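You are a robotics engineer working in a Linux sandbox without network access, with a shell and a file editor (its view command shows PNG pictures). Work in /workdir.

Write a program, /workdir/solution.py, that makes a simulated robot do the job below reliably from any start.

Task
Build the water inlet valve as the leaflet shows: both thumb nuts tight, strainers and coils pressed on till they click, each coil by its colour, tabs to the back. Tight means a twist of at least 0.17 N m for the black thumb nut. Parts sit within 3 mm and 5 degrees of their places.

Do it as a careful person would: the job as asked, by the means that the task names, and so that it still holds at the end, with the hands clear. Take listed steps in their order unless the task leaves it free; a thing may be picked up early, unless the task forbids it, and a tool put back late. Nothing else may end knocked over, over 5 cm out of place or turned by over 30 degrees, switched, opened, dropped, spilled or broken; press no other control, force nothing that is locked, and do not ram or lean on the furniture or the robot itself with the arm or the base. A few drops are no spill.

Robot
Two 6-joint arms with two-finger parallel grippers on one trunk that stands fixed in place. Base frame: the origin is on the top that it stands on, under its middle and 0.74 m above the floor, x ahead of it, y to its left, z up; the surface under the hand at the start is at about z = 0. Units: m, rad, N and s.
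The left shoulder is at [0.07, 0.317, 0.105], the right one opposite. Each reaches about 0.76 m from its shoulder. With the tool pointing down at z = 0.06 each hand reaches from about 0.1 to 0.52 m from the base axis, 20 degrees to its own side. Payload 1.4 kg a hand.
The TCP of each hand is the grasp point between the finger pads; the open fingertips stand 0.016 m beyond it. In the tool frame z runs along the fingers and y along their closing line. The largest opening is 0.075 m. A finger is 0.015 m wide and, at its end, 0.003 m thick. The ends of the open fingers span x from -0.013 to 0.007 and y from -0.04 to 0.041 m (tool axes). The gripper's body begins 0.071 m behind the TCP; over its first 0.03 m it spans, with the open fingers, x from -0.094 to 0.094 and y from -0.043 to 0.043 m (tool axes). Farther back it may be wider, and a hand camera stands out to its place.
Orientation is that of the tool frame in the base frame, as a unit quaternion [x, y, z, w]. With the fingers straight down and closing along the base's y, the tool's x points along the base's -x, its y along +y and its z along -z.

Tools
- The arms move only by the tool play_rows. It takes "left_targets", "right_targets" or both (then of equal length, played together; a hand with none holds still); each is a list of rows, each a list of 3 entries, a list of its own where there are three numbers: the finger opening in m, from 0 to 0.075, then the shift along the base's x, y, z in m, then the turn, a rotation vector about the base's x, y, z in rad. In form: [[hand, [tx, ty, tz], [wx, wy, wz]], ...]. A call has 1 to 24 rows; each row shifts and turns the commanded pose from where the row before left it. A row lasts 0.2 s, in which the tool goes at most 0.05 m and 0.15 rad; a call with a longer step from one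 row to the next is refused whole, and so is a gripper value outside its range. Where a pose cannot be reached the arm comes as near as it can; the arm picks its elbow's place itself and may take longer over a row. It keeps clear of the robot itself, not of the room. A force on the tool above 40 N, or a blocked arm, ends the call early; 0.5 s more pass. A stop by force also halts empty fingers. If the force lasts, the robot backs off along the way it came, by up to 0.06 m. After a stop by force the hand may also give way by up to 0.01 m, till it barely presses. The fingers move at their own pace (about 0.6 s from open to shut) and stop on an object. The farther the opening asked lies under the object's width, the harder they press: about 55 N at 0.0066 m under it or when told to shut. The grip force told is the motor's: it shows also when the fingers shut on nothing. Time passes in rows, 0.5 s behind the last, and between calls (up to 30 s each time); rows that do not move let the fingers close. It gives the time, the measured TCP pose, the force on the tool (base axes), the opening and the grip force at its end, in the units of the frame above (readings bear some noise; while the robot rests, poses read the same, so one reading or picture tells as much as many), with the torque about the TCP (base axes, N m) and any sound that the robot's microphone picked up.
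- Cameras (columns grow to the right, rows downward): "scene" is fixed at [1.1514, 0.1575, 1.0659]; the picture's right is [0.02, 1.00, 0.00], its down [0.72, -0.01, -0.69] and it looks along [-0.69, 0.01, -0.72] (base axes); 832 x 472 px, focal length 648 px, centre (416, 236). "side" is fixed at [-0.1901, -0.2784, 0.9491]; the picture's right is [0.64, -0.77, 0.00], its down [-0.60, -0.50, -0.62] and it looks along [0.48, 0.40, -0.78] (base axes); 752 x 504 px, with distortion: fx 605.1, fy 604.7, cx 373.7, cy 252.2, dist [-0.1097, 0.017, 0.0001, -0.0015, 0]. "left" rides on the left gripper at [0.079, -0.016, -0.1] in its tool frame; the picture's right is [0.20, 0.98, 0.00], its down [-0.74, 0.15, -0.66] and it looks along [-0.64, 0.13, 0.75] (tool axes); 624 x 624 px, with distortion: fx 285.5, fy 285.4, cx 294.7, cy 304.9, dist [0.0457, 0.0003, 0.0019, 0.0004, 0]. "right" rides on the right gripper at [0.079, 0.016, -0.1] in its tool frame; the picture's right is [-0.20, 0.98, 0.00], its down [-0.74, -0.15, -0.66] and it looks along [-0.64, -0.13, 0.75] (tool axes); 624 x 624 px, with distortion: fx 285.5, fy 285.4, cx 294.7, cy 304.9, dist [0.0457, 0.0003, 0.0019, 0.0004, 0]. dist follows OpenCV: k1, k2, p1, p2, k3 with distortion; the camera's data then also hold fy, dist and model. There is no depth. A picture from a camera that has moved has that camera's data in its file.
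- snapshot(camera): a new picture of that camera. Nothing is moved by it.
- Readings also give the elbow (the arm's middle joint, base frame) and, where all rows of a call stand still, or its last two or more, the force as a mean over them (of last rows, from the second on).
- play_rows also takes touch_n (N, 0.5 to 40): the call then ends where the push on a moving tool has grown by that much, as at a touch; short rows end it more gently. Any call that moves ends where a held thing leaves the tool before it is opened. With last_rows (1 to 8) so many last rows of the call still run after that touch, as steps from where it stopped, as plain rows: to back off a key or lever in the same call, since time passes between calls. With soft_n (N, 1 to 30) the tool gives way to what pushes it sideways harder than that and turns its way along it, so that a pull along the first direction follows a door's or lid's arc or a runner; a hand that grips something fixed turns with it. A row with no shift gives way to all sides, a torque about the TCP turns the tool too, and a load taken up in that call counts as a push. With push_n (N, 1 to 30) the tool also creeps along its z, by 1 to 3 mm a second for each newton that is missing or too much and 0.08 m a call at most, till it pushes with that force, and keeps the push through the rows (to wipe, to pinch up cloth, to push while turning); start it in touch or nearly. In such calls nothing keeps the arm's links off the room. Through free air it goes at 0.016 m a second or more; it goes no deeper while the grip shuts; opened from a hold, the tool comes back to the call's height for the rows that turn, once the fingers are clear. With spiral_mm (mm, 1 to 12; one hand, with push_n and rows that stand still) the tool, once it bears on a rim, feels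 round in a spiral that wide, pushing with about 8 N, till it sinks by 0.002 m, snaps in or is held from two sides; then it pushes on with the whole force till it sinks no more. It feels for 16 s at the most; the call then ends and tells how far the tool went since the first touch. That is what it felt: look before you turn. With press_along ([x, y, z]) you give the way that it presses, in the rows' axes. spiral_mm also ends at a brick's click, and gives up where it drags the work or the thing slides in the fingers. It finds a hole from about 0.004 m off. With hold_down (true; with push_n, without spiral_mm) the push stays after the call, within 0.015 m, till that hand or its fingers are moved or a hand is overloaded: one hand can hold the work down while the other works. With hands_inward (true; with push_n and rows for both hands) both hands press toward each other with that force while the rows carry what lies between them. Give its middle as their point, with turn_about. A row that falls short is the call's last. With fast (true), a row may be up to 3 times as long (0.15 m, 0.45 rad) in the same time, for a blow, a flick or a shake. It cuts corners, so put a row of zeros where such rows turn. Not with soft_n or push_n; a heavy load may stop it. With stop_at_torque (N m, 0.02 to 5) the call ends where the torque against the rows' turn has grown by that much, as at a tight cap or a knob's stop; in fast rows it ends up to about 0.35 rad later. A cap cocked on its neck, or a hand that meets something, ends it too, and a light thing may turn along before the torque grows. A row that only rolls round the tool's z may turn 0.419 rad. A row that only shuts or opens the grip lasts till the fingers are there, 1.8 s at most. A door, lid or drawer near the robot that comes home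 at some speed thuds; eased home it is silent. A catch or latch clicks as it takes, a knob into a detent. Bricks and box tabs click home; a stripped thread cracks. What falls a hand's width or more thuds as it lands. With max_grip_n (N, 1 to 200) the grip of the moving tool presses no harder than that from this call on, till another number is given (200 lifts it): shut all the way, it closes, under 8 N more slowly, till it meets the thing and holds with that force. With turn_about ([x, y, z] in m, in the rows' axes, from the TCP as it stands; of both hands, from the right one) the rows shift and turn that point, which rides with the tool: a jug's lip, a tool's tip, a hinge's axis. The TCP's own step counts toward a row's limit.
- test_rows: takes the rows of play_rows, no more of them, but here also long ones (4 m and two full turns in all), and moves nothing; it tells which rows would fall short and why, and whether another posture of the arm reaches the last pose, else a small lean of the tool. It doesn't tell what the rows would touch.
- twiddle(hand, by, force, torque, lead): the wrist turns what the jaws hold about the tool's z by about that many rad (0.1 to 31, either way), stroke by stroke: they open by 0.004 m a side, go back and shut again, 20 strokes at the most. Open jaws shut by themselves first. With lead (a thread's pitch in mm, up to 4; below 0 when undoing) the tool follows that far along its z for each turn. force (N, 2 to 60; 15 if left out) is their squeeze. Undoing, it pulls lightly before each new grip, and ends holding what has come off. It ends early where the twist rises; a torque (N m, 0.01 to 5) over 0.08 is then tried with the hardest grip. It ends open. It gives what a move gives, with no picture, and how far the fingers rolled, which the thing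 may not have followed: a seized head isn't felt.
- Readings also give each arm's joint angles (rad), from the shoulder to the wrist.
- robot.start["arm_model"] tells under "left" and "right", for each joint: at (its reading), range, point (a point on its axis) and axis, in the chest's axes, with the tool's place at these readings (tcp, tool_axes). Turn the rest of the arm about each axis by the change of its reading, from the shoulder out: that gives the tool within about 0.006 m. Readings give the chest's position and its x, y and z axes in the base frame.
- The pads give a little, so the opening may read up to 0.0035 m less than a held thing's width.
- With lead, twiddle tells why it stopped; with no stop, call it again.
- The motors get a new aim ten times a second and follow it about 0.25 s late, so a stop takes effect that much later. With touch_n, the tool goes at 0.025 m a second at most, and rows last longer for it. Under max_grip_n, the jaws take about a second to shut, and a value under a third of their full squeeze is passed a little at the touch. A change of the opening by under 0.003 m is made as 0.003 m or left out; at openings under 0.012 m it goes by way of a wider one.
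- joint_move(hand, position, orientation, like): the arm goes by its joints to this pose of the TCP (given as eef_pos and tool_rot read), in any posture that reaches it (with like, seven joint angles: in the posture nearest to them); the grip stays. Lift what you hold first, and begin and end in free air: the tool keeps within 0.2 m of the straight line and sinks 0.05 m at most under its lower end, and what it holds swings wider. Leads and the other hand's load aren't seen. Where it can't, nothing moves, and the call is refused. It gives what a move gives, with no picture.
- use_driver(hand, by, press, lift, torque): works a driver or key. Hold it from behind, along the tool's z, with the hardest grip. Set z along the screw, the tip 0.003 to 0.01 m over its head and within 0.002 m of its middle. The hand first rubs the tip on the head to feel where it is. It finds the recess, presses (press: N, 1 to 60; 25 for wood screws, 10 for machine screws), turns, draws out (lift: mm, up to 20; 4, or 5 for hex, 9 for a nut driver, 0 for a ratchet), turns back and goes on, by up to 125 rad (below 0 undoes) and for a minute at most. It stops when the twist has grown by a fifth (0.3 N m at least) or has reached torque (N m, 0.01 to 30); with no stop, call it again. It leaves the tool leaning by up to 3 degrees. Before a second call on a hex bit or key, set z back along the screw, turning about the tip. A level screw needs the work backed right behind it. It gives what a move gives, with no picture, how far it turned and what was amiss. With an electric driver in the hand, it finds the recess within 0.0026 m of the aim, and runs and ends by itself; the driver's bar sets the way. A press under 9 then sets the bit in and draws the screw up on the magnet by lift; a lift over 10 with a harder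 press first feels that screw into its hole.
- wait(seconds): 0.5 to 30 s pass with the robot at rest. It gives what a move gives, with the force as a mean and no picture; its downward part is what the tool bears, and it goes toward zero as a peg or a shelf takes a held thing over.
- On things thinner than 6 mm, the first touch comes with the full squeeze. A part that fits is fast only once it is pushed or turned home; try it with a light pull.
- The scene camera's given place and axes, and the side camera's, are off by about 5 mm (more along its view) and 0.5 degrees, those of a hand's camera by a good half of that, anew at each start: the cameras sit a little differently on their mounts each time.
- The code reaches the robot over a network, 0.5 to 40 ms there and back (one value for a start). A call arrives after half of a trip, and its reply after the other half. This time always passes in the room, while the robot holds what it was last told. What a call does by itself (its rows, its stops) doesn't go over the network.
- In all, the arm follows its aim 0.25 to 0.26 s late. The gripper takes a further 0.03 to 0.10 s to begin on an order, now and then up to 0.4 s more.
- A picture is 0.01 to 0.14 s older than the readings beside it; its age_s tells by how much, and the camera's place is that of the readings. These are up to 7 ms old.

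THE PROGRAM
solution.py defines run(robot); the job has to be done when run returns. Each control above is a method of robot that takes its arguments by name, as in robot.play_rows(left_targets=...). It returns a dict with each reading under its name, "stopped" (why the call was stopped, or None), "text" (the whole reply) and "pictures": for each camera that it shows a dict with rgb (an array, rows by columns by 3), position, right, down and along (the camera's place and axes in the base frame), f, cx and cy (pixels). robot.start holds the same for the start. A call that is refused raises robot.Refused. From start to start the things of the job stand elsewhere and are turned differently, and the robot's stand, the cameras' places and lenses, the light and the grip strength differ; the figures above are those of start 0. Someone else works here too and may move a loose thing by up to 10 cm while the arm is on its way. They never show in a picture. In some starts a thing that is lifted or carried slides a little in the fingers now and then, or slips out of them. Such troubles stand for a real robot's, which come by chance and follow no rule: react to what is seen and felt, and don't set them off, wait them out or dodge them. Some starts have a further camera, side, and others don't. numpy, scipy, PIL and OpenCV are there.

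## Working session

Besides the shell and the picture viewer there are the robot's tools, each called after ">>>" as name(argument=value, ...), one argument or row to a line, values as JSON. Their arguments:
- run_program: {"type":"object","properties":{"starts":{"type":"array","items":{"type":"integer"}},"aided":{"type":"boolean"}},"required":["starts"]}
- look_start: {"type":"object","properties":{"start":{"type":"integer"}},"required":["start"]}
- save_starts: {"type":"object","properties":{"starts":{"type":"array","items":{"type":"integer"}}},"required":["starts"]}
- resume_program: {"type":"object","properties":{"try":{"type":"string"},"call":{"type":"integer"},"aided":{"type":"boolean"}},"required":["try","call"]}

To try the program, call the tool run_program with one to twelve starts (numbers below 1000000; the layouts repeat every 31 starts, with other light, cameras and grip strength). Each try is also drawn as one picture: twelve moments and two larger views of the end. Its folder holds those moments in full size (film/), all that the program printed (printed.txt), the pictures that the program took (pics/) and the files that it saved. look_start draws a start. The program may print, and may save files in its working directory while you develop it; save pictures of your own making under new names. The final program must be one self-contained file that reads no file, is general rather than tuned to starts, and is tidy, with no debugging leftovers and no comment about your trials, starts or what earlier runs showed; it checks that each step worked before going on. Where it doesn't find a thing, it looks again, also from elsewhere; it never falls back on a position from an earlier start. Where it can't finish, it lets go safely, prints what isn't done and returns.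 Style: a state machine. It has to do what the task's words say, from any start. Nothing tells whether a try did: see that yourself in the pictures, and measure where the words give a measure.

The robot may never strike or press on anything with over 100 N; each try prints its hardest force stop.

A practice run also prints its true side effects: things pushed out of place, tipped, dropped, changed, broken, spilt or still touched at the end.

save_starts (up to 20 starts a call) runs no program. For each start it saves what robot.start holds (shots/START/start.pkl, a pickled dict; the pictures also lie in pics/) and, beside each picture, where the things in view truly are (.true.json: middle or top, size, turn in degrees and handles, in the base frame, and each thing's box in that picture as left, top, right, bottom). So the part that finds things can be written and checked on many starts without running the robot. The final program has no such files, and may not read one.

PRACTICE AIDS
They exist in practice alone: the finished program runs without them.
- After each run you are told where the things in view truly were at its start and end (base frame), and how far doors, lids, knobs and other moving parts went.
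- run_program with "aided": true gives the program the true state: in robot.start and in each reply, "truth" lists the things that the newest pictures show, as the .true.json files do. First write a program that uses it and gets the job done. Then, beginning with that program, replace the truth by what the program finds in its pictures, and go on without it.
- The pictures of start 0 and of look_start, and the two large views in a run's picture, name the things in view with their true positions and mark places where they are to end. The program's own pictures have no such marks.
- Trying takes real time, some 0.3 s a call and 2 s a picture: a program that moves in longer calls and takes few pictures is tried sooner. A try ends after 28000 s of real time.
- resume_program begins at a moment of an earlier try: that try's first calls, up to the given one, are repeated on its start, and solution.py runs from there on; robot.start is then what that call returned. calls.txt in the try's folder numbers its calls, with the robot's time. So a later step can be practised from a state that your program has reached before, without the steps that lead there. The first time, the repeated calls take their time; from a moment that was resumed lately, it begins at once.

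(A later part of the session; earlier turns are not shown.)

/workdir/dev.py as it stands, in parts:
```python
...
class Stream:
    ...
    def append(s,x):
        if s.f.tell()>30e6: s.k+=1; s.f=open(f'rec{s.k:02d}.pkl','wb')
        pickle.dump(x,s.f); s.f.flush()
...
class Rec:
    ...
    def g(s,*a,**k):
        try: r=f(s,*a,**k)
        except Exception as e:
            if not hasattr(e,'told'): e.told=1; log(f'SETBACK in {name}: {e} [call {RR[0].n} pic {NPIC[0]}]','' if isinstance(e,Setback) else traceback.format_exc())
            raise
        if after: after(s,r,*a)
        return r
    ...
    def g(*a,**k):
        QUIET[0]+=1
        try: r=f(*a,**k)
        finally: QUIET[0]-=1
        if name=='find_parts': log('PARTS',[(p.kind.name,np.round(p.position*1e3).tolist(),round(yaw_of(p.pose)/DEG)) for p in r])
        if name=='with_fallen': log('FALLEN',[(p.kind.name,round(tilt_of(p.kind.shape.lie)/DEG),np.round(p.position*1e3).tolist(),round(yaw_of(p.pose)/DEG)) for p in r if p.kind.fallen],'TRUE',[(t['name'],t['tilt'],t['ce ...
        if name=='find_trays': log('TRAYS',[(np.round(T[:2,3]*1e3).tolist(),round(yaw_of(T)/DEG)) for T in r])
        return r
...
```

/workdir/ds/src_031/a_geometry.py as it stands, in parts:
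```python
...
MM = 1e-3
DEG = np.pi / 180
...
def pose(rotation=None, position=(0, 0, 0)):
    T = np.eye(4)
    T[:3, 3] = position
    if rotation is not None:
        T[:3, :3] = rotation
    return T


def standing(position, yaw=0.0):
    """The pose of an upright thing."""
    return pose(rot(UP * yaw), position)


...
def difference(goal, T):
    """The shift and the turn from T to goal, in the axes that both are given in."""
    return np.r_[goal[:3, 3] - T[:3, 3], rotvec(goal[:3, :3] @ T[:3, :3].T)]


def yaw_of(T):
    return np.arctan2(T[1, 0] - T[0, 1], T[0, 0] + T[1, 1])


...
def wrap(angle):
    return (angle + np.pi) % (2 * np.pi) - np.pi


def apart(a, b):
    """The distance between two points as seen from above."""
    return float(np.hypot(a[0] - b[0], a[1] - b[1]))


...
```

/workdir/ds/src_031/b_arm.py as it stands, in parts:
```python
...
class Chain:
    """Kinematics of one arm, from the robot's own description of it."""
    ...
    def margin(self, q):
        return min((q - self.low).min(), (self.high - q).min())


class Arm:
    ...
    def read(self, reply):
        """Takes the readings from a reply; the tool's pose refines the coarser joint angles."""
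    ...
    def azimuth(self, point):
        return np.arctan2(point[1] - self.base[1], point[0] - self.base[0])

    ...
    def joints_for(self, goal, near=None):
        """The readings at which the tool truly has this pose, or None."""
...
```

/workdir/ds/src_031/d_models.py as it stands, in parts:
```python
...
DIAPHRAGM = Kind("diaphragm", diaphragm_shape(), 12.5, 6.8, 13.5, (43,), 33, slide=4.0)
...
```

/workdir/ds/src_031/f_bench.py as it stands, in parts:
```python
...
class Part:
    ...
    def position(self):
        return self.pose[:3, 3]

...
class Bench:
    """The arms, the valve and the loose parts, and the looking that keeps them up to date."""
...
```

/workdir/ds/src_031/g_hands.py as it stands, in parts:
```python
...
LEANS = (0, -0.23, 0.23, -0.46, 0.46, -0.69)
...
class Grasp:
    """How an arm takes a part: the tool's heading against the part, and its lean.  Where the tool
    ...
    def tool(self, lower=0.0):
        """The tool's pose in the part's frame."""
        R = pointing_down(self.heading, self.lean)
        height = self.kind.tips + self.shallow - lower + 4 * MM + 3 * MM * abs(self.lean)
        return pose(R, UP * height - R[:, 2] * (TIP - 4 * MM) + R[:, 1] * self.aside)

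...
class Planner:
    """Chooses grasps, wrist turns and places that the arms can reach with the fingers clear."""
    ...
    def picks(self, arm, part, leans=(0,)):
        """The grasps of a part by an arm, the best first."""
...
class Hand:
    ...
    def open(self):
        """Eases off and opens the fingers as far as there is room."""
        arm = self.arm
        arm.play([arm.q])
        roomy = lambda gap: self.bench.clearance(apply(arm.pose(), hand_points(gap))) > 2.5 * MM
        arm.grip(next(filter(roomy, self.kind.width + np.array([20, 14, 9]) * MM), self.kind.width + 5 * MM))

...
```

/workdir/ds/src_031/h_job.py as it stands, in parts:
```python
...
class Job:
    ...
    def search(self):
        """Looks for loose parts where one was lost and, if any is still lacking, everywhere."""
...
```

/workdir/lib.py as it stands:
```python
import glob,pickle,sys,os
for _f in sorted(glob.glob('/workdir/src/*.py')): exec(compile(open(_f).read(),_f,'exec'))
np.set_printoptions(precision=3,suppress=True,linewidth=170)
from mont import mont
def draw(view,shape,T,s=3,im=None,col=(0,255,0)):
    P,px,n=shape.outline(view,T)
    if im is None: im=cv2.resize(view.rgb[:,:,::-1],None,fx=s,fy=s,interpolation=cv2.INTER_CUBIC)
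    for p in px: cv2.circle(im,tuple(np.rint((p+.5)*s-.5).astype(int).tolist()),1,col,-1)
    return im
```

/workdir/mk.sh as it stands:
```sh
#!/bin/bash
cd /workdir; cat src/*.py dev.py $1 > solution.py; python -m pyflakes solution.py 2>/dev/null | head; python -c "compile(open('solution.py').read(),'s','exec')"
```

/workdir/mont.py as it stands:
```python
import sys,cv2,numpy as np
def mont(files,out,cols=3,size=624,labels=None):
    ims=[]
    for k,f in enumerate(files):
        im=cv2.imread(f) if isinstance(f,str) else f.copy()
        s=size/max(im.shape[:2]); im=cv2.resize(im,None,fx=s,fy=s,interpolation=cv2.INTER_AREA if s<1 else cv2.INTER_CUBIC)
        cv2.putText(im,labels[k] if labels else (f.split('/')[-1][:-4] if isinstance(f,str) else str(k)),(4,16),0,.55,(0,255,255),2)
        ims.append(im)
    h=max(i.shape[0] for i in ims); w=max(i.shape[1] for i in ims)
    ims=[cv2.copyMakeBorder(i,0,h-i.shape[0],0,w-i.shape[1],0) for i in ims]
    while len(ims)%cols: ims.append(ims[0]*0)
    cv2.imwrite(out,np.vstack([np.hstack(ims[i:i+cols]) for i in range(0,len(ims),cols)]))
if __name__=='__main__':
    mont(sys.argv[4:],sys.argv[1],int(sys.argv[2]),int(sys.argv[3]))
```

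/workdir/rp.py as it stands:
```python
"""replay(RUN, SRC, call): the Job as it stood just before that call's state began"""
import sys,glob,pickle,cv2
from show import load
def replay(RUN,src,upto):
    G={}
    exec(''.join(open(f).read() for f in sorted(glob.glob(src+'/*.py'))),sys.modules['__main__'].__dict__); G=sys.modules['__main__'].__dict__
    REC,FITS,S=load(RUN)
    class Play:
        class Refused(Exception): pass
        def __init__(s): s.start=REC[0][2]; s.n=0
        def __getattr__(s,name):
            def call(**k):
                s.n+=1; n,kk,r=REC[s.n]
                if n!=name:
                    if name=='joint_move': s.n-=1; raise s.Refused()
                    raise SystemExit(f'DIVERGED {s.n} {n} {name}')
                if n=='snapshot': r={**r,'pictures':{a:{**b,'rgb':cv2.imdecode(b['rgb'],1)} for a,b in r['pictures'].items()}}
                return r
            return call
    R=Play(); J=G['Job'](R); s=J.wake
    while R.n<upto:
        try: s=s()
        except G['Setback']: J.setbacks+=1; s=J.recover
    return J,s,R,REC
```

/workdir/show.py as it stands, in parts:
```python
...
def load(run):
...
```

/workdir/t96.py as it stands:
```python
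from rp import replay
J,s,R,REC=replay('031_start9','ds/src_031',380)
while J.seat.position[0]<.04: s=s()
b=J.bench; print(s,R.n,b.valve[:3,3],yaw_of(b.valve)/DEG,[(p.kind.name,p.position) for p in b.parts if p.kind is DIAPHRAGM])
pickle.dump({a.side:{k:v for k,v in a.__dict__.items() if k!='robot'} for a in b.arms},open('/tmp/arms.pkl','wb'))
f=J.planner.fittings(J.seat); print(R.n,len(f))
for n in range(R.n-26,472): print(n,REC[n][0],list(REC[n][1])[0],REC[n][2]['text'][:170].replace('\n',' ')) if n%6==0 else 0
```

View /workdir/v/s.png

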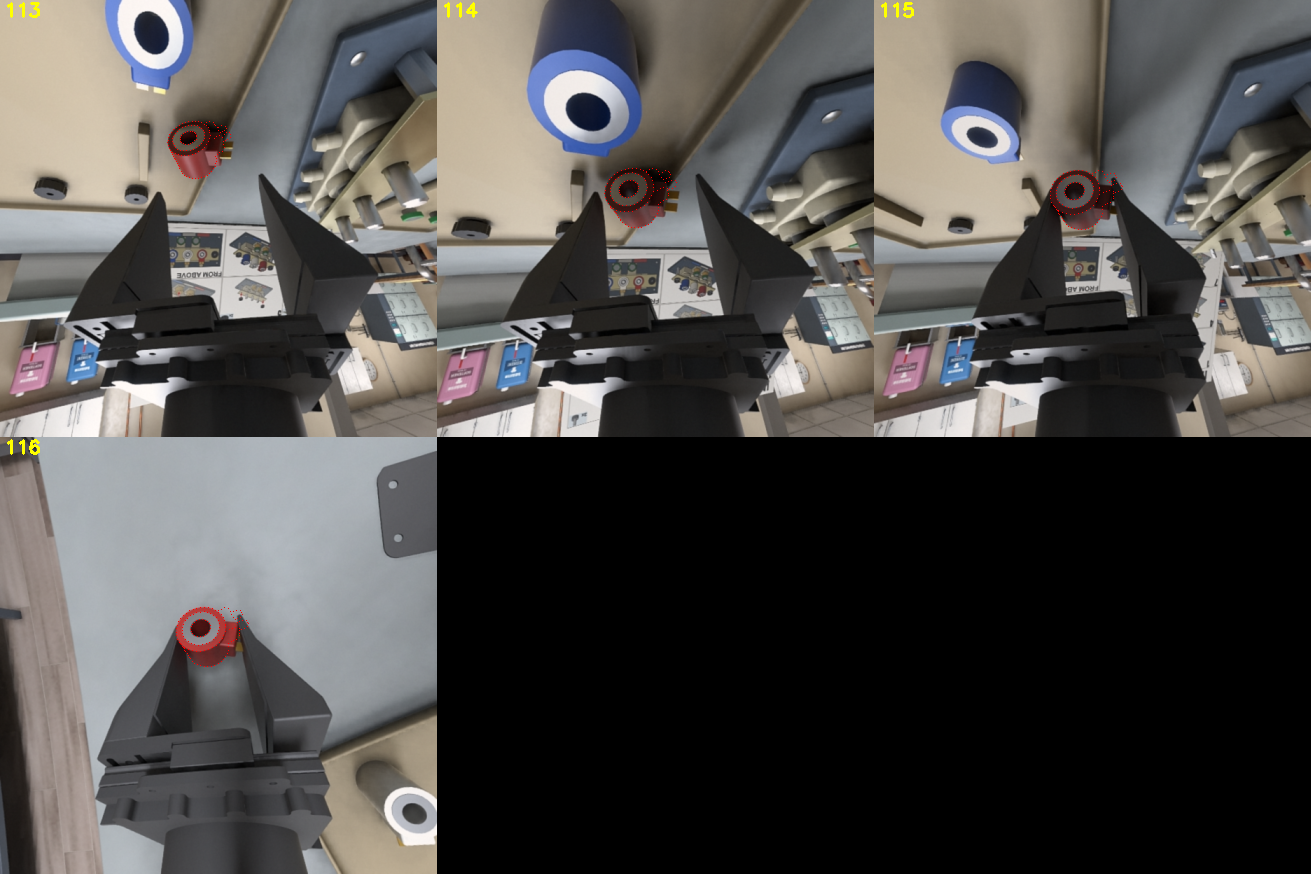

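```bash
cd /workdir && grep -h "^PARTS" runs/031_start9/log.txt | grep -o "('diaphragm', \[[0-9]*.0, 3[0-9.]*, [-0-9.]*\]"; grep -h CALIB runs/031_start9/log.txt runs/021_start9/log.txt; grep -h "===== diaphragm at +46" runs/02[01]_start9/log.txt runs/023_start71/log.txt | cut -c1-200; sed -i 's/^from rp import replay/import pickle\nfrom rp import replay/' t96.py; timeout 570 python t96.py
```

```text
('diaphragm', [88.0, 367.0, 1.0]
('diaphragm', [245.0, 34.0, 3.0]
('diaphragm', [248.0, 34.0, 2.0]
('diaphragm', [89.0, 367.0, 2.0]
CALIBRATED right [ 0.   -0.6   1.18  3.19 -0.05 -1.34] [0.   0.   0.45] [212.79 -52.66   0.  ]
CALIBRATED left [-0.   -0.06 -0.3  -1.5   0.69  2.42] [-27.2    0.86   1.01] [239.14 -57.19   0.  ]
CALIBRATED right [ 0.   -0.47  1.    3.3  -0.11 -1.2 ] [0.   0.   0.09] [212.96 -52.21   0.  ]
CALIBRATED left [-0.   -0.3  -0.13 -1.5   0.47  2.22] [-25.32   1.18   0.9 ] [237.5  -56.77   0.  ]
<bound method Job.choose of <__main__.Job object at 0x7f6887a24590>> 383 [ 0.21219813 -0.05240827  0.        ] 178.8977653843186 [('diaphragm', array([0.08912527, 0.36706492, 0.00233709]))]
384 24
360 play_rows right_targets t: 606.8 left_eef_pos: [0.2802, 0.4441, 0.1499] left_tool_rot: [-0.267, 0.963, 0.007, 0.04] left_wrist_force: [-1.7, -1.5, -1.2] left_mean force: [-1.36, -1.59, -1.74] le
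366 snapshot camera taken
372 play_rows right_targets t: 616.9 left_eef_pos: [0.2802, 0.4441, 0.1499] left_tool_rot: [-0.267, 0.963, 0.007, 0.04] left_wrist_force: [-1.0, -2.0, -2.1] left_ft_torque: [-0.01, -0.01, 0.02] left
378 play_rows right_targets t: 623.9 left_eef_pos: [0.2802, 0.4441, 0.1499] left_tool_rot: [-0.267, 0.963, 0.007, 0.04] left_wrist_force: [-1.1, -1.0, -1.9] left_ft_torque: [0.0, 0.0, -0.01] left_fi
384 test_rows right_targets every row is in reach
390 test_rows left_targets left hand would fall short: row 10, 11, 12, 13, 15, 19, 20 (row 10: the arm would meet the robot's body; short by 0.012 m and 0.0 rad; no clear posture reaches the last p
396 test_rows left_targets left hand would fall short: row 13, 14, 15, 16, 17, 18, 20, 22, 23 (row 13: the arm would meet the robot's body; short by 0.013 m and 0.0 rad; no clear posture reaches th
402 test_rows left_targets left hand would fall short: row 10, 11, 12, 13, 14 (row 10: the arm would meet the robot's body; short by 0.015 m and 0.0 rad; another posture of the arm reaches the last
408 test_rows left_targets left hand would fall short: row 13, 14, 15, 17, 22 (row 13: the arm would meet the robot's body; short by 0.017 m and 0.0 rad; no clear posture reaches the last pose from
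414 test_rows left_targets left hand would fall short: row 8, 9, 10, 11, 12, 13, 14, 15, 16 (row 8: the arm would meet the robot's body; short by 0.034 m and 0.0 rad; no clear posture reaches the l
420 test_rows left_targets left hand would fall short: row 11, 12, 13, 14, 15, 16, 17, 18 (row 11: the arm would meet the robot's body; short by 0.012 m and 0.052 rad; another posture of the arm re
426 test_rows left_targets left hand would fall short: row 11, 12, 13, 14, 15 (row 11: the arm would meet the robot's body; short by 0.033 m and 0.0 rad; another posture of the arm reaches the last
432 test_rows left_targets left hand would fall short: row 8, 9, 10, 11, 12, 13, 14, 15, 16 (row 8: the arm would meet the robot's body; short by 0.025 m and 0.035 rad; no clear posture reaches the
438 test_rows left_targets left hand would fall short: row 11, 12, 13, 14, 16, 17 (row 11: the arm would meet the robot's body; short by 0.019 m and 0.0 rad; no clear posture reaches the last pose 
444 test_rows left_targets left hand would fall short: row 11, 12, 13, 14, 15, 16, 17, 18, 19 (row 11: the arm would meet the robot's body; short by 0.023 m and 0.087 rad; no clear posture reaches 
450 test_rows left_targets left hand would fall short: row 11, 12, 13, 14, 15, 16, 17, 18, 19, 20 (row 11: the arm would meet the robot's body; short by 0.007 m and 0.017 rad; another posture of th
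456 test_rows left_targets left hand would fall short: row 10, 11, 12, 13, 15, 20 (row 10: the arm would meet the robot's body; short by 0.033 m and 0.0 rad; no clear posture reaches the last pose 
462 test_rows left_targets left hand would fall short: row 10, 11, 12, 13, 14, 15, 16, 17, 18, 19 (row 10: the arm would meet the robot's body; short by 0.019 m and 0.0 rad; no clear posture reache
468 test_rows left_targets left hand would fall short: row 8, 9, 10, 11, 12, 13, 14, 15, 16 (row 8: the arm would meet the robot's body; short by 0.014 m and 0.017 rad; no clear posture reaches the
```

```bash
cd /workdir && for r in 017_start40 018_start9 019_start9 020_start9 021_start9 023_start71; do echo "== $r: $(tail -1 runs/$r/printed.txt | cut -c1-100)"; grep -E "=====|SETBACK|TAKEN" runs/$r/log.txt | head -7 | cut -c1-170; done; ls x*.py; for r in runs/02[2-8]_*; do echo -n "$(basename $r | sed 's/_start/:/'):$(( ${r##*start} % 31 )):$(grep -c 'valve is built' $r/printed.txt) "; done
```

```text
== 017_start40: 
===== diaphragm at -46 mm call 131 t 195.7 right part [180.92 141.04   4.25] heading 240 lean 0 cost 0.18 place None
 TAKEN gap 0.0103 held [-0.24 -1.39 22.16] tilt 0.6
== 018_start9: Not done: diaphragm at +46 mm, guide tube at -46 mm, guide tube at +0 mm, guide tube at +46 mm, clam
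===== diaphragm at -46 mm call 148 t 248.4 right part [184.47 139.65   4.07] heading 150 lean 0 cost 0.18 place None
 TAKEN gap 0.0102 held [-0.16 -1.76 21.17] tilt 1.3
===== diaphragm at +0 mm call 201 t 314.1 left part [ 86.81 183.7    2.73] heading 330 lean 0 cost 0.06 place (array([370., -20.]), 90)
 TAKEN gap 0.0102 held [-0.68  1.61 21.16] tilt 0.9
===== diaphragm at +0 mm call 230 t 364.5 right part [370.14 -21.01   0.89] heading 315 lean 0 cost 0.00 place None
 TAKEN gap 0.0102 held [ 0.2  -1.68 22.47] tilt 0.3
SETBACK in choose: no diaphragm can be brought to its seat [call 279 pic 50]
== 019_start9: 216
== 020_start9: 
== 021_start9: Not done: diaphragm at +0 mm, diaphragm at +46 mm, guide tube at -46 mm, guide tube at +0 mm, guide 
===== diaphragm at -46 mm call 148 t 240.8 right part [184.8  140.36   3.8 ] heading 150 lean 0 cost 0.18 place None
 TAKEN gap 0.0102 held [-0.01 -0.54 21.53] tilt 0.7
===== diaphragm at +0 mm call 207 t 301.9 left part [ 86.33 183.47   2.97] heading 330 lean 0 cost 0.06 place (array([370., -20.]), 90)
 TAKEN gap 0.0102 held [ 0.1   0.35 21.59] tilt 1.2
===== diaphragm at +0 mm call 235 t 344.8 right part [369.32 -21.81   0.31] heading 315 lean 0 cost 0.00 place None
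 TAKEN gap 0.0102 held [-0.79 -0.64 23.36] tilt 1.3
SETBACK in insert: the diaphragm at +0 mm stops short [call 268 pic 52]
== 023_start71: Not done: diaphragm at +0 mm, diaphragm at +46 mm, guide tube at -46 mm, guide tube at +0 mm, guide 
===== diaphragm at -46 mm call 128 t 213.8 wall 208 right part [182.75 140.13   5.3 ] heading 150 lean 0 cost 0.18 place None
 TAKEN gap 0.0101 held [-0.29 -0.04 22.6 ] tilt 1.3
SETBACK in check: the diaphragm at -46 mm is not home [call 176 pic 37] 
===== diaphragm at +0 mm call 206 t 296.1 wall 299 left part [ 86.05 187.53   3.47] heading 330 lean 0 cost 0.06 place (array([370., -20.]), 90)
 TAKEN gap 0.0101 held [-0.87  0.   21.38] tilt 1.0
===== diaphragm at +0 mm call 231 t 335.2 wall 334 right part [370.14 -19.64  -2.35] heading 315 lean 0 cost 0.00 place None
 TAKEN gap 0.0101 held [ 0.14  0.09 22.22] tilt 1.1
x1.py
x2.py
x3.py
x4.py
x5.py
x6.py
x7.py
x8.py
022:0:0:0 022:16:16:0 022:23:23:0 022:3:3:0 023:26:26:0 023:33:2:0 023:35:4:1 023:36:5:1 023:47:16:1 023:62:0:0 023:71:9:0 023:73:11:1 024:10:10:1 024:12:12:0 024:13:13:1 024:17:17:1 024:19:19:0 024:26:26:1 024:7:7:1 024:8:8:1 025:14:14:0 025:18:18:0 025:20:20:0 025:21:21:0 025:27:27:0 025:50:19:0 026:22:22:0 026:24:24:0 026:28:28:0 026:46:15:0 027:22:22:0 027:24:24:0 027:28:28:0 027:46:15:0 028:12:12:0 028:19:19:1 028:29:29:0 028:30:30:1 028:45:14:1 028:49:18:1 028:51:20:1 028:52:21:1 028:53:22:1 028:55:24:1 028:58:27:1 028:59:28:1 
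```

```bash
cd /workdir && cat > t96.py <<'E'
import pickle,re
from rp import replay
J,s,R,REC=replay('031_start9','ds/src_031',380)
while J.seat.position[0]<.04: s=s()
b=J.bench; p=[p for p in b.parts if p.kind is DIAPHRAGM][0]; a=b.arms[0]
print('r',apart(a.base,p.position),'az',a.azimuth(p.position)/DEG, len(J.planner.picks(a,p,LEANS)))
ct=Planner.can_take
def c(pl,g,T):
    n=R.n; ok=ct(pl,g,T); tool=T@g.tool()
    if R.n>n:
        name,k,r=REC[R.n]; N=len(k['left_targets']); m=re.search(r'row ([0-9, ]+) \(.*short by ([0-9.]+)',r['text'])
        rows=[int(x)-(N-7) for x in m.group(1).split(',')]
        OUT.append(f'{round(wrap(g.heading+yaw_of(T)-a.azimuth(p.position))/DEG):5d} {g.lean:5.2f} {g.aside*1e3:4.0f} r{apart(tool[:3,3],a.base)*1e3:.0f} '+''.join('x' if i in rows else '.' for i in range(-6,0))+'|'+''.join('x' if i in rows else '.' for i in range(0,8))+' '+m.group(2))
    return ok
OUT=[]
Planner.can_take=c
try: s()
except Setback: pass
OUT.sort(key=lambda l:int(l.split()[0]))
for i in range(0,len(OUT),3): print('   '.join(OUT[i:i+3]))
E
timeout 570 python t96.py; cat runs/020_start9/printed.txt | head -50; cat x6.py | head -30
```

```text
r 0.08931576841521802 az 46.997314839105286 381
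  -92  0.00   26 r115 .....x|xxxxxxxx 0.022     -92 -0.69   21 r111 .....x|xxxxxxxx 0.027     -77  0.00    0 r89 ....xx|xxxxxxxx 0.015
  -77 -0.23    0 r90 ....xx|xxxxxxxx 0.01     -77  0.46   26 r114 ....xx|xxxxxxxx 0.008     -62  0.00    0 r89 ...xxx|xxx.x.xx 0.013
  -62 -0.23    0 r91 ....xx|xxxxxxxx 0.005     -62  0.23    0 r88 ...xxx|xxx.x.xx 0.02     -62  0.23    0 r88 ...xxx|xxx.x.xx 0.02
  -62 -0.23   26 r114 .....x|xxxxxxxx 0.013     -62 -0.30    0 r91 .....x|xxxxxxxx 0.031     -47  0.00    0 r89 ....xx|xx..x..x 0.022
  -47 -0.23    0 r91 ....xx|xxx.xxxx 0.012     -47  0.23    0 r88 ...xxx|xx..x..x 0.012     -47  0.30    0 r87 ...xxx|xxx.x..x 0.009
  -47 -0.30    0 r92 ....xx|xxxxxxxx 0.009     -32  0.00    0 r89 ....xx|x.x....x 0.023     -32 -0.23    0 r92 ....xx|x.x.x.xx 0.011
  -32  0.23    0 r87 ...xxx|x.x....x 0.016     -32  0.00    0 r89 ....xx|x.x....x 0.023     -32  0.23   21 r100 ....xx|xx.xx... 0.019
  -32  0.46   21 r98 ...xxx|xxx....x 0.007     -32  0.00   26 r105 .....x|xxxxx... 0.009     -32  0.30    0 r86 ...xxx|x.xx...x 0.014
  -32 -0.30    0 r92 ....xx|xxxxxxxx 0.005     -17  0.00    0 r89 ...xxx|x.x...xx 0.012     -17 -0.23    0 r92 ....xx|x.x.x.xx 0.021
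  -17  0.23    0 r87 ...xxx|x.x....x 0.031     -17 -0.46    0 r94 ....xx|xxxxxxxx 0.005     -17 -0.46    0 r94 ....xx|xxxxxxxx 0.005
  -17  0.46    0 r84 ..xxxx|x.x..... 0.019     -17  0.30    0 r86 ...xxx|x.x....x 0.033     -17 -0.30    0 r93 ....xx|xxxxxxxx 0.011
   -2  0.00    0 r89 ...xxx|x.x...xx 0.017      -2 -0.23    0 r92 ....xx|xxx.x.xx 0.022      -2  0.23    0 r87 ...xxx|x.x....x 0.035
   -2 -0.46    0 r94 ....xx|xxxxxxxx 0.008      -2  0.46    0 r84 .xxxxx|x.x..... 0.004      -2 -0.23    0 r92 ....xx|xxx.x.xx 0.022
   -2 -0.23   26 r96 ....xx|x.x.x.xx 0.016      -2 -0.46   26 r99 ....xx|xxxxxxxx 0.007      -2  0.30    0 r86 ..xxxx|x.x....x 0.005
   -2 -0.30    0 r93 ....xx|xxxxxxxx 0.015      13  0.00   -0 r89 ....xx|xxx....x 0.02      13 -0.23   -0 r92 ....xx|x.x...xx 0.014
   13  0.23   -0 r87 ...xxx|xx...... 0.015      13 -0.46   -0 r94 ....xx|xxxxxx.. 0.012      13  0.46   -0 r84 ...xxx|xx...... 0.033
   13  0.30    0 r86 ...xxx|xx...... 0.014      13 -0.30    0 r93 ....xx|xxxxxx.. 0.005      28  0.00   -0 r89 ....xx|x.x....x 0.015
   28 -0.23   -0 r92 ....xx|x.x...xx 0.015      28  0.23   -0 r87 ....xx|x.x....x 0.017      28 -0.46   -0 r94 ....xx|xxxxxx.x 0.015
   28  0.46   -0 r85 ....xx|x.x..... 0.019      28  0.30    0 r86 ....xx|x.x....x 0.007      28 -0.30    0 r92 ....xx|xxxxxxxx 0.004
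   43  0.00   -0 r89 .....x|xxxxxxxx 0.026      43 -0.23   -0 r91 .....x|xxxxxxxx 0.025      43  0.23   -0 r87 .....x|xxxxxxxx 0.034
   43 -0.46   -0 r93 .....x|xxxxxxxx 0.025      43 -0.69   -0 r95 ....xx|xxxxxxxx 0.006      43 -0.23   -0 r91 .....x|xxxxxxxx 0.025
   43  0.23   -0 r87 .....x|xxxxxxxx 0.034      43 -0.23  -21 r107 .....x|xxxxxxxx 0.012      43  0.46  -21 r102 ....xx|xxxxxxxx 0.008
   43  0.30    0 r87 .....x|xxxxxxxx 0.032      43 -0.30    0 r92 .....x|xxxxxxxx 0.014      58  0.00   -0 r89 ....xx|xxxxxxxx 0.011
   58 -0.23   -0 r91 .....x|xxxxxxxx 0.034      58  0.23   -0 r88 ....xx|xxxxxxxx 0.017      58 -0.46   -0 r92 .....x|xxxxxxxx 0.024
   58  0.23  -21 r107 ....xx|xxxxxxxx 0.007      58  0.30    0 r88 ....xx|xxxxxxxx 0.014      58 -0.30    0 r91 .....x|xxxxxxxx 0.029
   73  0.00   -0 r89 ....xx|xxxxxxxx 0.018      73 -0.23   -0 r90 ....xx|xxxxxxxx 0.012      73  0.23   -0 r89 ....xx|xxxxxxxx 0.023
   73  0.30    0 r88 ....xx|xxxxxxxx 0.019      88  0.23  -21 r111 ....xx|xxxxxxxx 0.008      88 -0.46  -21 r111 .....x|xxxxxxxx 0.026
   88 -0.69  -21 r111 .....x|xxxxxxxx 0.023      88 -0.46  -26 r115 .....x|xxxxxxxx 0.022     103 -0.23  -26 r114 ....xx|xxxxxxxx 0.003
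def save_views(name,views,b):
    pickle.dump([dict(fn='find_parts',pic=0,done=[s.done for s in b.seats],valve=b.valve,trays=b.trays,arms=[{k:v for k,v in a.__dict__.items() if k not in('robot','chain')} for a in b.arms],builder=b.builder.side,views=[dict(v.info,camera=v.camera,tool=v.tool,hidden=cv2.imencode('.png',v.hidden)[1]) for v in views])],open(name+'.pkl','wb'))
_pic=Bench.picture; LAST=[None]; _app=Stream.append
def _append(s,x): LAST[0]=x; _app(s,x)
Stream.append=_append
def picture(b,arm):
    v=_pic(b,arm); v.info=dict(pic=NPIC[0],raw=LAST[0][2]['pictures'][arm.side],gap=arm.gap,truth=RR[0].truth,side=arm.side); return v
Bench.picture=picture
def experiment(R):
    j=Job(R); s=j.wake
    while s not in (j.choose,j.search): s=s()
    b=j.bench; save_views('before',j.views,b); rng=np.random.default_rng(int(abs(b.valve[0,3])*1e6))
    j.seat=b.seats[9]; s=j.choose
    for k in range(14):
        try: s=s()
        except Setback: s=j.recover
        if s==j.tick_off: break
    log('STRAINER',s.__name__)
    for part in sorted(b.parts,key=lambda p:(p.position[1]>b.valve[1,3],-p.kind.top)):
        if part.kind is PLATE: continue
        g=j.planner.any_grasp(part)
        if g is None: continue
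        h=Hand(b,g); a=h.arm
        try:
            h.approach(part); h.take(part); b.parts.remove(part); a.rise(.025)
            lean=rng.choice([0,0,.5]); T=shifted(a.pose(),UP*rng.uniform(.03,.075))
            if lean: T[:3,:3]=rot(np.cross(a.outward(T[:3,3]),UP)*lean)@T[:3,:3]; T[2,3]+=.02
            a.line(T); a.grip(OPEN); log('DROPPED',part.kind.name,part.position*1e3,'lean',lean,'z',h.foot()[2,3])
        except Setback as e: log('SKIP',e); h.let_go()
    log('DROPS DONE call',R.n)
```

```bash
cd /workdir && ls runs/019_start9 runs/020_start9; grep -l "test_rows\|allows" x*.py; cat x3.py | head -40; echo ------; cat x4.py | head -40; wc runs/0{19,20}_start9/log.txt; tail -45 runs/020_start9/log.txt | cut -c1-200
```

```text
runs/019_start9:
calls.txt
film.png
log.txt
map.pkl
printed.txt
rec.pkl
solution.py

runs/020_start9:
calls.txt
film.png
log.txt
map.pkl
printed.txt
rec.pkl
solution.py
x2.py
x4.py
def experiment(R):
    b,h,seat=restore(R); arm=h.arm; kind=h.kind; rng=np.random.default_rng(1)
    arm.read(R.wait(seconds=.5)); turn=yaw_of(inv(b.valve)@h.foot())
    az=arm.azimuth(h.foot()[:3,3]); out=np.array([np.cos(az),np.sin(az),0]); side=np.cross(UP,out); B=np.array([out,side,UP])
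    arm.anchor(); valve=h.sight(); e2=np.eye(6)
    def rel3(): return B@(h.foot()-mouth)[:3,3]*1e3
    for i in range(66):
        mode=('plain','dither','tilt')[i%3]
        mouth=valve@seat.pose(turn,kind.mouth); off=rng.uniform(-1.2,1.2,2)*MM*(mode!='plain'); tilt=5*DEG*(mode=='tilt')
        goal=shifted(pose(rot(-side*tilt)@mouth[:3,:3],mouth[:3,3]),out*(off[0]+.6*MM*(mode=='tilt'))+side*off[1])
        gap=2.0*MM+14.5*MM*np.sin(tilt)
        arm.line(shifted(goal,UP*5*MM)@inv(h.held)); arm.anchor(); n=R.n
        h.hover(goal,gap); nh=R.n-n; arm.play([arm.aim]); valve=h.sight(); mouth=valve@seat.pose(turn,kind.mouth)
        p0=rel3(); pred=p0[:2]+(B@h.sinking(p0[2]*MM)[1])[:2]*1e3
        d=h.enter(mouth,5*MM); p1=rel3(); F=B@arm.force; ds=[]
        if d<2.5*MM:
            aim=arm.aim.copy(); q=arm.q.copy()
            for r0,r1 in((.7,1.5),(1.5,2.3),(2.3,3.1)):
                a=np.arange(22)*2*np.pi/7.33; r=np.linspace(r0,r1,22)*DEG
                arm.play([aim+e2[3]*x+e2[4]*y for x,y in zip(r*np.cos(a),r*np.sin(a))]+[aim]); p=rel3(); ds.append(p)
                if p[2]<-2.5: break
        log('TRIAL',mode,nh,'pred',pred,'h %.1f'%p0[2],'after',p1,'F',F,'IN' if d>2.5*MM else 'stuck',*ds)
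        q=arm.q; ang=h.sinking(-(4*MM-rel3()[2]*MM))[0]; arm.play([q+e2[1]*(-arm.FRICTION[1]+ang*k/3) for k in range(4)])
    b.picture(arm); rel(R,b,'guide tube'); rel(R,b,'diaphragm')
------
def experiment(R):
    b=Bench(R); a=b.arms[0]; out={}; az=-0.3
    def test(T,r,gap):
        pre=shifted(T,[(.22-r)*np.cos(az),(.22-r)*np.sin(az),0])
        qs=[a.joints_for(X) for X in(pre,T)]
        if any(q is None for q in qs): return 'none',0
        P=[a.chain.pose(q) for q in [a.aim]+qs]; rows=[[gap,d[:3].tolist(),d[3:].tolist()] for d in (difference(y,x) for x,y in zip(P,P[1:]))]
        return R.test_rows(left_targets=rows)['text'],a.chain.margin(qs[1])
    for r in (.115,.13,.145,.16,.175):
        for h in range(-120,121,30):
            for z in (.05,.08,.11,.14):
                out[r,h,z]=test(pose(pointing_down(az+h*DEG),a.base+[r*np.cos(az),r*np.sin(az),z]),r,.04)
    o2={}; az=.8
    for r in (.075,.085):
        for aside in (0,.02):
          for h in (-90,-75,-60,-45):
            for lean in (-.25,-.5,-.65,-.8):
                g=Grasp(a,DIAPHRAGM,az+h*DEG,lean); T=standing(a.base+[r*np.cos(az),r*np.sin(az),0])@g.tool()@pose(None,[0,aside,0])
                o2[r,aside,h,lean]=test(T,r,.0325+2*aside)
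    pickle.dump((out,o2),open('map.pkl','wb'))
 1  8 41 runs/019_start9/log.txt
 1  8 41 runs/020_start9/log.txt
 2 16 82 total
calls 244 pictures 0 t 0 cpu 1.637932946
```

```bash
cd /workdir && cat > x9.py <<'E'
import re
def experiment(R):
    b=Bench(R); a=b.arms[0]; out={}; az=.8
    RS=[.24]+list(np.arange(.155,.05,-.005))
    for z in (0,.03):
      for aside in (0,.026):
        for h in range(-105,106,15):
            for lean in (-.69,-.46,-.23,0,.23,.46,.69):
                g=Grasp(a,DIAPHRAGM,az+h*DEG,lean,aside*(-1 if h>0 else 1),11*MM); qs=[]; q=None
                for r in RS:
                    q=a.joints_for(standing(a.base+[r*np.cos(az),r*np.sin(az),z])@g.tool(),q)
                    if q is None: break
                    qs.append(q)
                if len(qs)<3: continue
                P=[a.chain.pose(q) for q in [a.aim]+qs]; rows=[[g.opening,d[:3].tolist(),d[3:].tolist()] for d in (difference(y,x) for x,y in zip(P,P[1:]))]
                rows=[[min(.075,r[0]),r[1],r[2]] for r in rows]
                out[z,aside,h,lean]=(R.test_rows(left_targets=rows)['text'],qs)
    pickle.dump((RS,out),open('map.pkl','wb'))
E
./mk.sh x9.py
```

```text
(no output)
```

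>>> run_program(
  starts=[9],
  aided=true,
)

```text
start 9: the program ran to its end; ended at 28 s after 420 calls; force stops 0; side effects: none; picture: runs/032_start9/film.png
truly, at the start (base frame, m): valve body middle [0.232, -0.053, 0.033], turned 178.0 degrees; diaphragm middle [0.121, 0.362, 0.007], turned 71.0 degrees; guide tube middle [0.276, 0.28, 0.027], turned -90.0 degrees; diaphragm middle [0.109, 0.186, 0.007], turned -159.0 degrees; guide tube middle [0.276, 0.21, 0.027], turned -90.0 degrees; diaphragm middle [0.206, 0.14, 0.011], turned -90.0 degrees; guide tube middle [0.276, 0.14, 0.027], turned -90.0 degrees; clamp plate middle [0.304, -0.35, 0.018], turned -90.0 degrees; black thumb nut middle [0.371, -0.29, 0.011], turned -90.0 degrees; strainer middle [0.346, 0.225, 0.013], turned -90.0 degrees; black thumb nut middle [0.371, -0.37, 0.011], turned -90.0 degrees; strainer middle [0.346, 0.155, 0.013], turned -90.0 degrees; red coil middle [0.208, -0.378, 0.019], turned -126.0 degrees; white coil middle [0.226, -0.453, 0.019], turned 125.0 degrees; blue coil middle [0.21, -0.278, 0.019], turned -90.0 degrees; coil tray middle [0.284, -0.35, 0.008], turned -90.0 degrees
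truly, at the end (base frame, m): valve body middle [0.232, -0.053, 0.033], turned 178.0 degrees; diaphragm middle [0.121, 0.362, 0.007], turned 71.0 degrees; guide tube middle [0.276, 0.28, 0.027], turned -90.0 degrees; diaphragm middle [0.109, 0.186, 0.007], turned -159.0 degrees; guide tube middle [0.276, 0.21, 0.027], turned -90.0 degrees; diaphragm middle [0.206, 0.14, 0.011], turned -90.0 degrees; guide tube middle [0.276, 0.14, 0.027], turned -90.0 degrees; clamp plate middle [0.304, -0.35, 0.018], turned -90.0 degrees; black thumb nut middle [0.371, -0.29, 0.011], turned -90.0 degrees; strainer middle [0.346, 0.225, 0.013], turned -90.0 degrees; black thumb nut middle [0.371, -0.37, 0.011], turned -90.0 degrees; strainer middle [0.346, 0.155, 0.013], turned -90.0 degrees; red coil middle [0.208, -0.378, 0.019], turned -126.0 degrees; white coil middle [0.226, -0.453, 0.019], turned 125.0 degrees; blue coil middle [0.21, -0.278, 0.019], turned -90.0 degrees; coil tray middle [0.284, -0.35, 0.008], turned -90.0 degrees
```

```bash
cd /workdir && cat > t97.py <<'E'
exec(open('/workdir/lib.py').read())
import re
RS,out=pickle.load(open('runs/032_start9/map.pkl','rb'))
ch=Chain(pickle.load(open('runs/032_start9/rec00.pkl','rb'))[2],'left'); print(ch.low,ch.high)
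for z in (0,.03):
    print('z',z,'  aside 0 | aside 26; leans -.69 ... .69; r by test_rows/r by my margin')
    for h in range(-105,106,15):
        l=f'{h:5d} '
        for aside in (0,.026):
            for lean in (-.69,-.46,-.23,0,.23,.46,.69):
                if (z,aside,h,lean) not in out: l+='    -    '; continue
                t,qs=out[z,aside,h,lean]; m=re.search(r'short: row (\d+)',t); k=int(m.group(1))-2 if m else len(qs)-1
                j=max([i for i,q in enumerate(qs) if ch.margin(q)>.07],default=0)
                l+=f' {RS[k]*1e3 if k>=0 else 999:3.0f}{"b" if "body" in t else " "}/{RS[j]*1e3:3.0f}'
            l+=' |'
        print(l)
E
python t97.py
```

```text
[-2.583 -1.536  0.035 -1.536  0.035 -2.059] [3.019 2.059 3.054 1.536 3.107 2.059]
z 0   aside 0 | aside 26; leans -.69 ... .69; r by test_rows/r by my margin
 -105  120b/ 55 120b/ 55 130b/ 55 135b/ 55 135b/ 55 240 /240 999 /240 |  90b/ 55  95b/ 55 100b/ 55 105b/ 55 110b/ 55 120 /240 999 /240 |
  -90  100b/ 55 115b/ 55 125b/ 55 125b/ 55 130b/ 55 145b/100 240 /240 |  75b/ 55  90b/ 55  95b/ 55 100b/ 55 105b/ 55 115b/ 75 240 /240 |
  -75   95b/ 55 100b/ 55 115b/ 55 125b/ 55 130b/ 55 135b/ 65 155b/135 |  70b/ 55  80b/ 55  95b/ 55 100b/ 55 105b/ 55 115b/ 55 130b/120 |
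  -60   95b/ 55 105b/ 55 100b/ 55 115b/ 55 130b/ 55 135b/ 60 140b/100 |  75b/ 55  75b/ 55  85b/ 55 100b/ 55 110b/ 55 110b/ 55 135b/ 90 |
  -45   90b/ 55 110b/ 55 125b/ 55 120b/ 55 125b/ 55 125b/ 55 240b/ 85 |  75b/ 55  85b/ 55  85b/ 55  90b/ 55 105b/ 55 110b/ 55 145b/ 75 |
  -30   85b/ 55 110b/ 55 135b/ 55 155b/ 55 240b/ 55 240b/ 55 240b/ 85 |  75b/ 55  95b/ 55 115b/ 55 120b/ 55 135b/ 55 105b/ 55 240b/ 70 |
  -15  999 / 55 110b/ 55 140b/ 55 240b/ 55 240b/ 55 240b/ 55 240b/ 90 | 999 / 55 100b/ 55 125b/ 55 150b/ 55 240b/ 55 240b/ 55 240b/ 75 |
    0  999 / 55 105b/ 55 135b/ 55 240b/ 55 240b/ 55 240b/ 55 240b/115 | 999 / 55 105b/ 55 135b/ 55 240b/ 55 240b/ 55 240b/ 55 240b/ 85 |
   15  999 / 55 100b/ 55 110b/ 55 130b/ 55 240b/ 55 240b/ 55 240b/ 90 | 999 / 55  80b/ 55  90b/ 55  95b/ 55 120b/ 55 115b/ 55 130b/ 75 |
   30  105b/ 55 110b/ 55 115b/ 55 120b/ 55 130b/ 55 140b/ 55 155b/ 85 |  85b/ 55  90b/ 55  95b/ 55 100b/ 55 105b/ 55 110b/ 55 115b/ 70 |
   45  115b/ 55 120b/ 55 125b/ 55 130b/ 55 135b/ 55 140b/ 55 145b/ 85 |  95b/ 55  95b/ 55 100b/ 55 100b/ 55 105b/ 55 115b/ 55 115b/ 75 |
   60  125b/ 55 130b/ 55 130b/ 55 130b/ 55 130b/ 55 135b/ 60 135b/100 | 105b/ 55 105b/ 55 100b/ 55 100b/ 55 110b/ 55 115b/ 55 110b/ 90 |
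   75  140b/ 55 135b/ 55 135b/ 55 135b/ 55 135b/ 55 135b/ 65 130b/135 | 115b/ 55 110b/ 55 105b/ 55 105b/ 55 105b/ 55 105b/ 55 105b/120 |
   90  155b/ 55 150b/ 55 145b/ 55 145b/ 55 135b/ 55 130b/100 240 /240 | 125b/ 55 120b/ 55 120b/ 55 120b/ 55 110b/ 55 105b/ 75 240 /240 |
  105  240b/ 55 240b/ 55 240b/ 55 155b/ 55 135b/ 55 240 /240 999 /240 | 145b/ 55 145b/ 55 140b/ 55 130b/ 55 115b/ 55 115 /240 999 /240 |
z 0.03   aside 0 | aside 26; leans -.69 ... .69; r by test_rows/r by my margin
 -105  125b/ 55 130b/ 55 130b/ 55 135b/ 55 130b/ 70 240 /240 999 /240 | 100b/ 55 100b/ 55 105b/ 55 105b/ 55 105b/ 55 120 /240 999 /240 |
  -90  115b/ 55 120b/ 55 125b/ 55 130b/ 55 130b/ 60 125b/100 240 /240 |  90b/ 55  95b/ 55 100b/ 55 100b/ 55 105b/ 55 100b/ 75 240 /240 |
  -75   95b/ 55 105b/ 55 120b/ 55 130b/ 55 135b/ 55 135b/ 80 135b/135 |  75b/ 55  85b/ 55  95b/ 55 105b/ 55 105b/ 55 110b/ 55 105b/120 |
  -60   85b/ 55  90b/ 55 105b/ 55 120b/ 55 130b/ 55 140b/ 75 145b/100 |  65b/ 55  75b/ 55  90b/ 55 100b/ 55 110b/ 55 115b/ 55 120b/ 90 |
  -45   85b/ 55  95b/ 55 105b/ 55 110b/ 55 120b/ 55 135b/ 70 145b/ 95 |  65b/ 55  70b/ 55  80b/ 55  95b/ 55 105b/ 55 120b/ 55 125b/ 80 |
  -30  999 / 55  95b/ 55 115b/ 55 145b/ 55 240b/ 55 240b/ 60 240b/ 95 | 999 / 55  80b/ 55  95b/ 55 105b/ 55 100b/ 55 125b/ 55 125b/ 80 |
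  -15  999 / 55  95b/ 55 120b/ 55 155b/ 55 240b/ 55 240b/ 55 240b/ 90 | 999 / 55  85b/ 55 110b/ 55 140b/ 55 240b/ 55 240b/ 55 240b/ 85 |
    0  999 / 55 100b/ 55 115b/ 55 150b/ 55 240b/ 55 240b/ 55 240b/100 | 999 / 55  95b/ 55 120b/ 55 155b/ 55 240b/ 55 240b/ 55 240b/ 90 |
   15  999 / 55 110b/ 55 105b/ 55 115b/ 55 145b/ 55 240b/ 55 240b/ 90 | 999 / 55  85b/ 55  85b/ 55  85b/ 55  90b/ 55 120b/ 55 120b/ 85 |
   30  999 / 55 115b/ 55 115b/ 55 115b/ 55 115b/ 55 120b/ 60 135b/ 95 | 999 / 55  85b/ 55  85b/ 55  85b/ 55  95b/ 55 115b/ 55 125b/ 80 |
   45  120b/ 55 120b/ 55 120b/ 55 120b/ 55 120b/ 55 130b/ 70 145b/ 95 |  90b/ 55  85b/ 55  85b/ 55  90b/ 55 105b/ 55 115b/ 55 125b/ 80 |
   60  120b/ 55 120b/ 55 120b/ 55 120b/ 55 130b/ 55 140b/ 75 145b/100 |  95b/ 55  95b/ 55  90b/ 55 100b/ 55 110b/ 55 115b/ 55 120b/ 90 |
   75  130b/ 55 125b/ 55 125b/ 55 125b/ 55 135b/ 55 135b/ 80 135b/135 | 105b/ 55 100b/ 55 100b/ 55 105b/ 55 105b/ 55 110b/ 55 105b/120 |
   90  145b/ 55 140b/ 55 130b/ 55 130b/ 55 130b/ 60 125b/100 240 /240 | 120b/ 55 115b/ 55 105b/ 55 105b/ 55 105b/ 55 100b/ 75 240 /240 |
  105  240b/ 55 155b/ 55 135b/ 55 135b/ 55 130b/ 70 240 /240 999 /240 | 140b/ 55 130b/ 55 110b/ 55 105b/ 55 105b/ 55 115 /240 999 /240 |
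```

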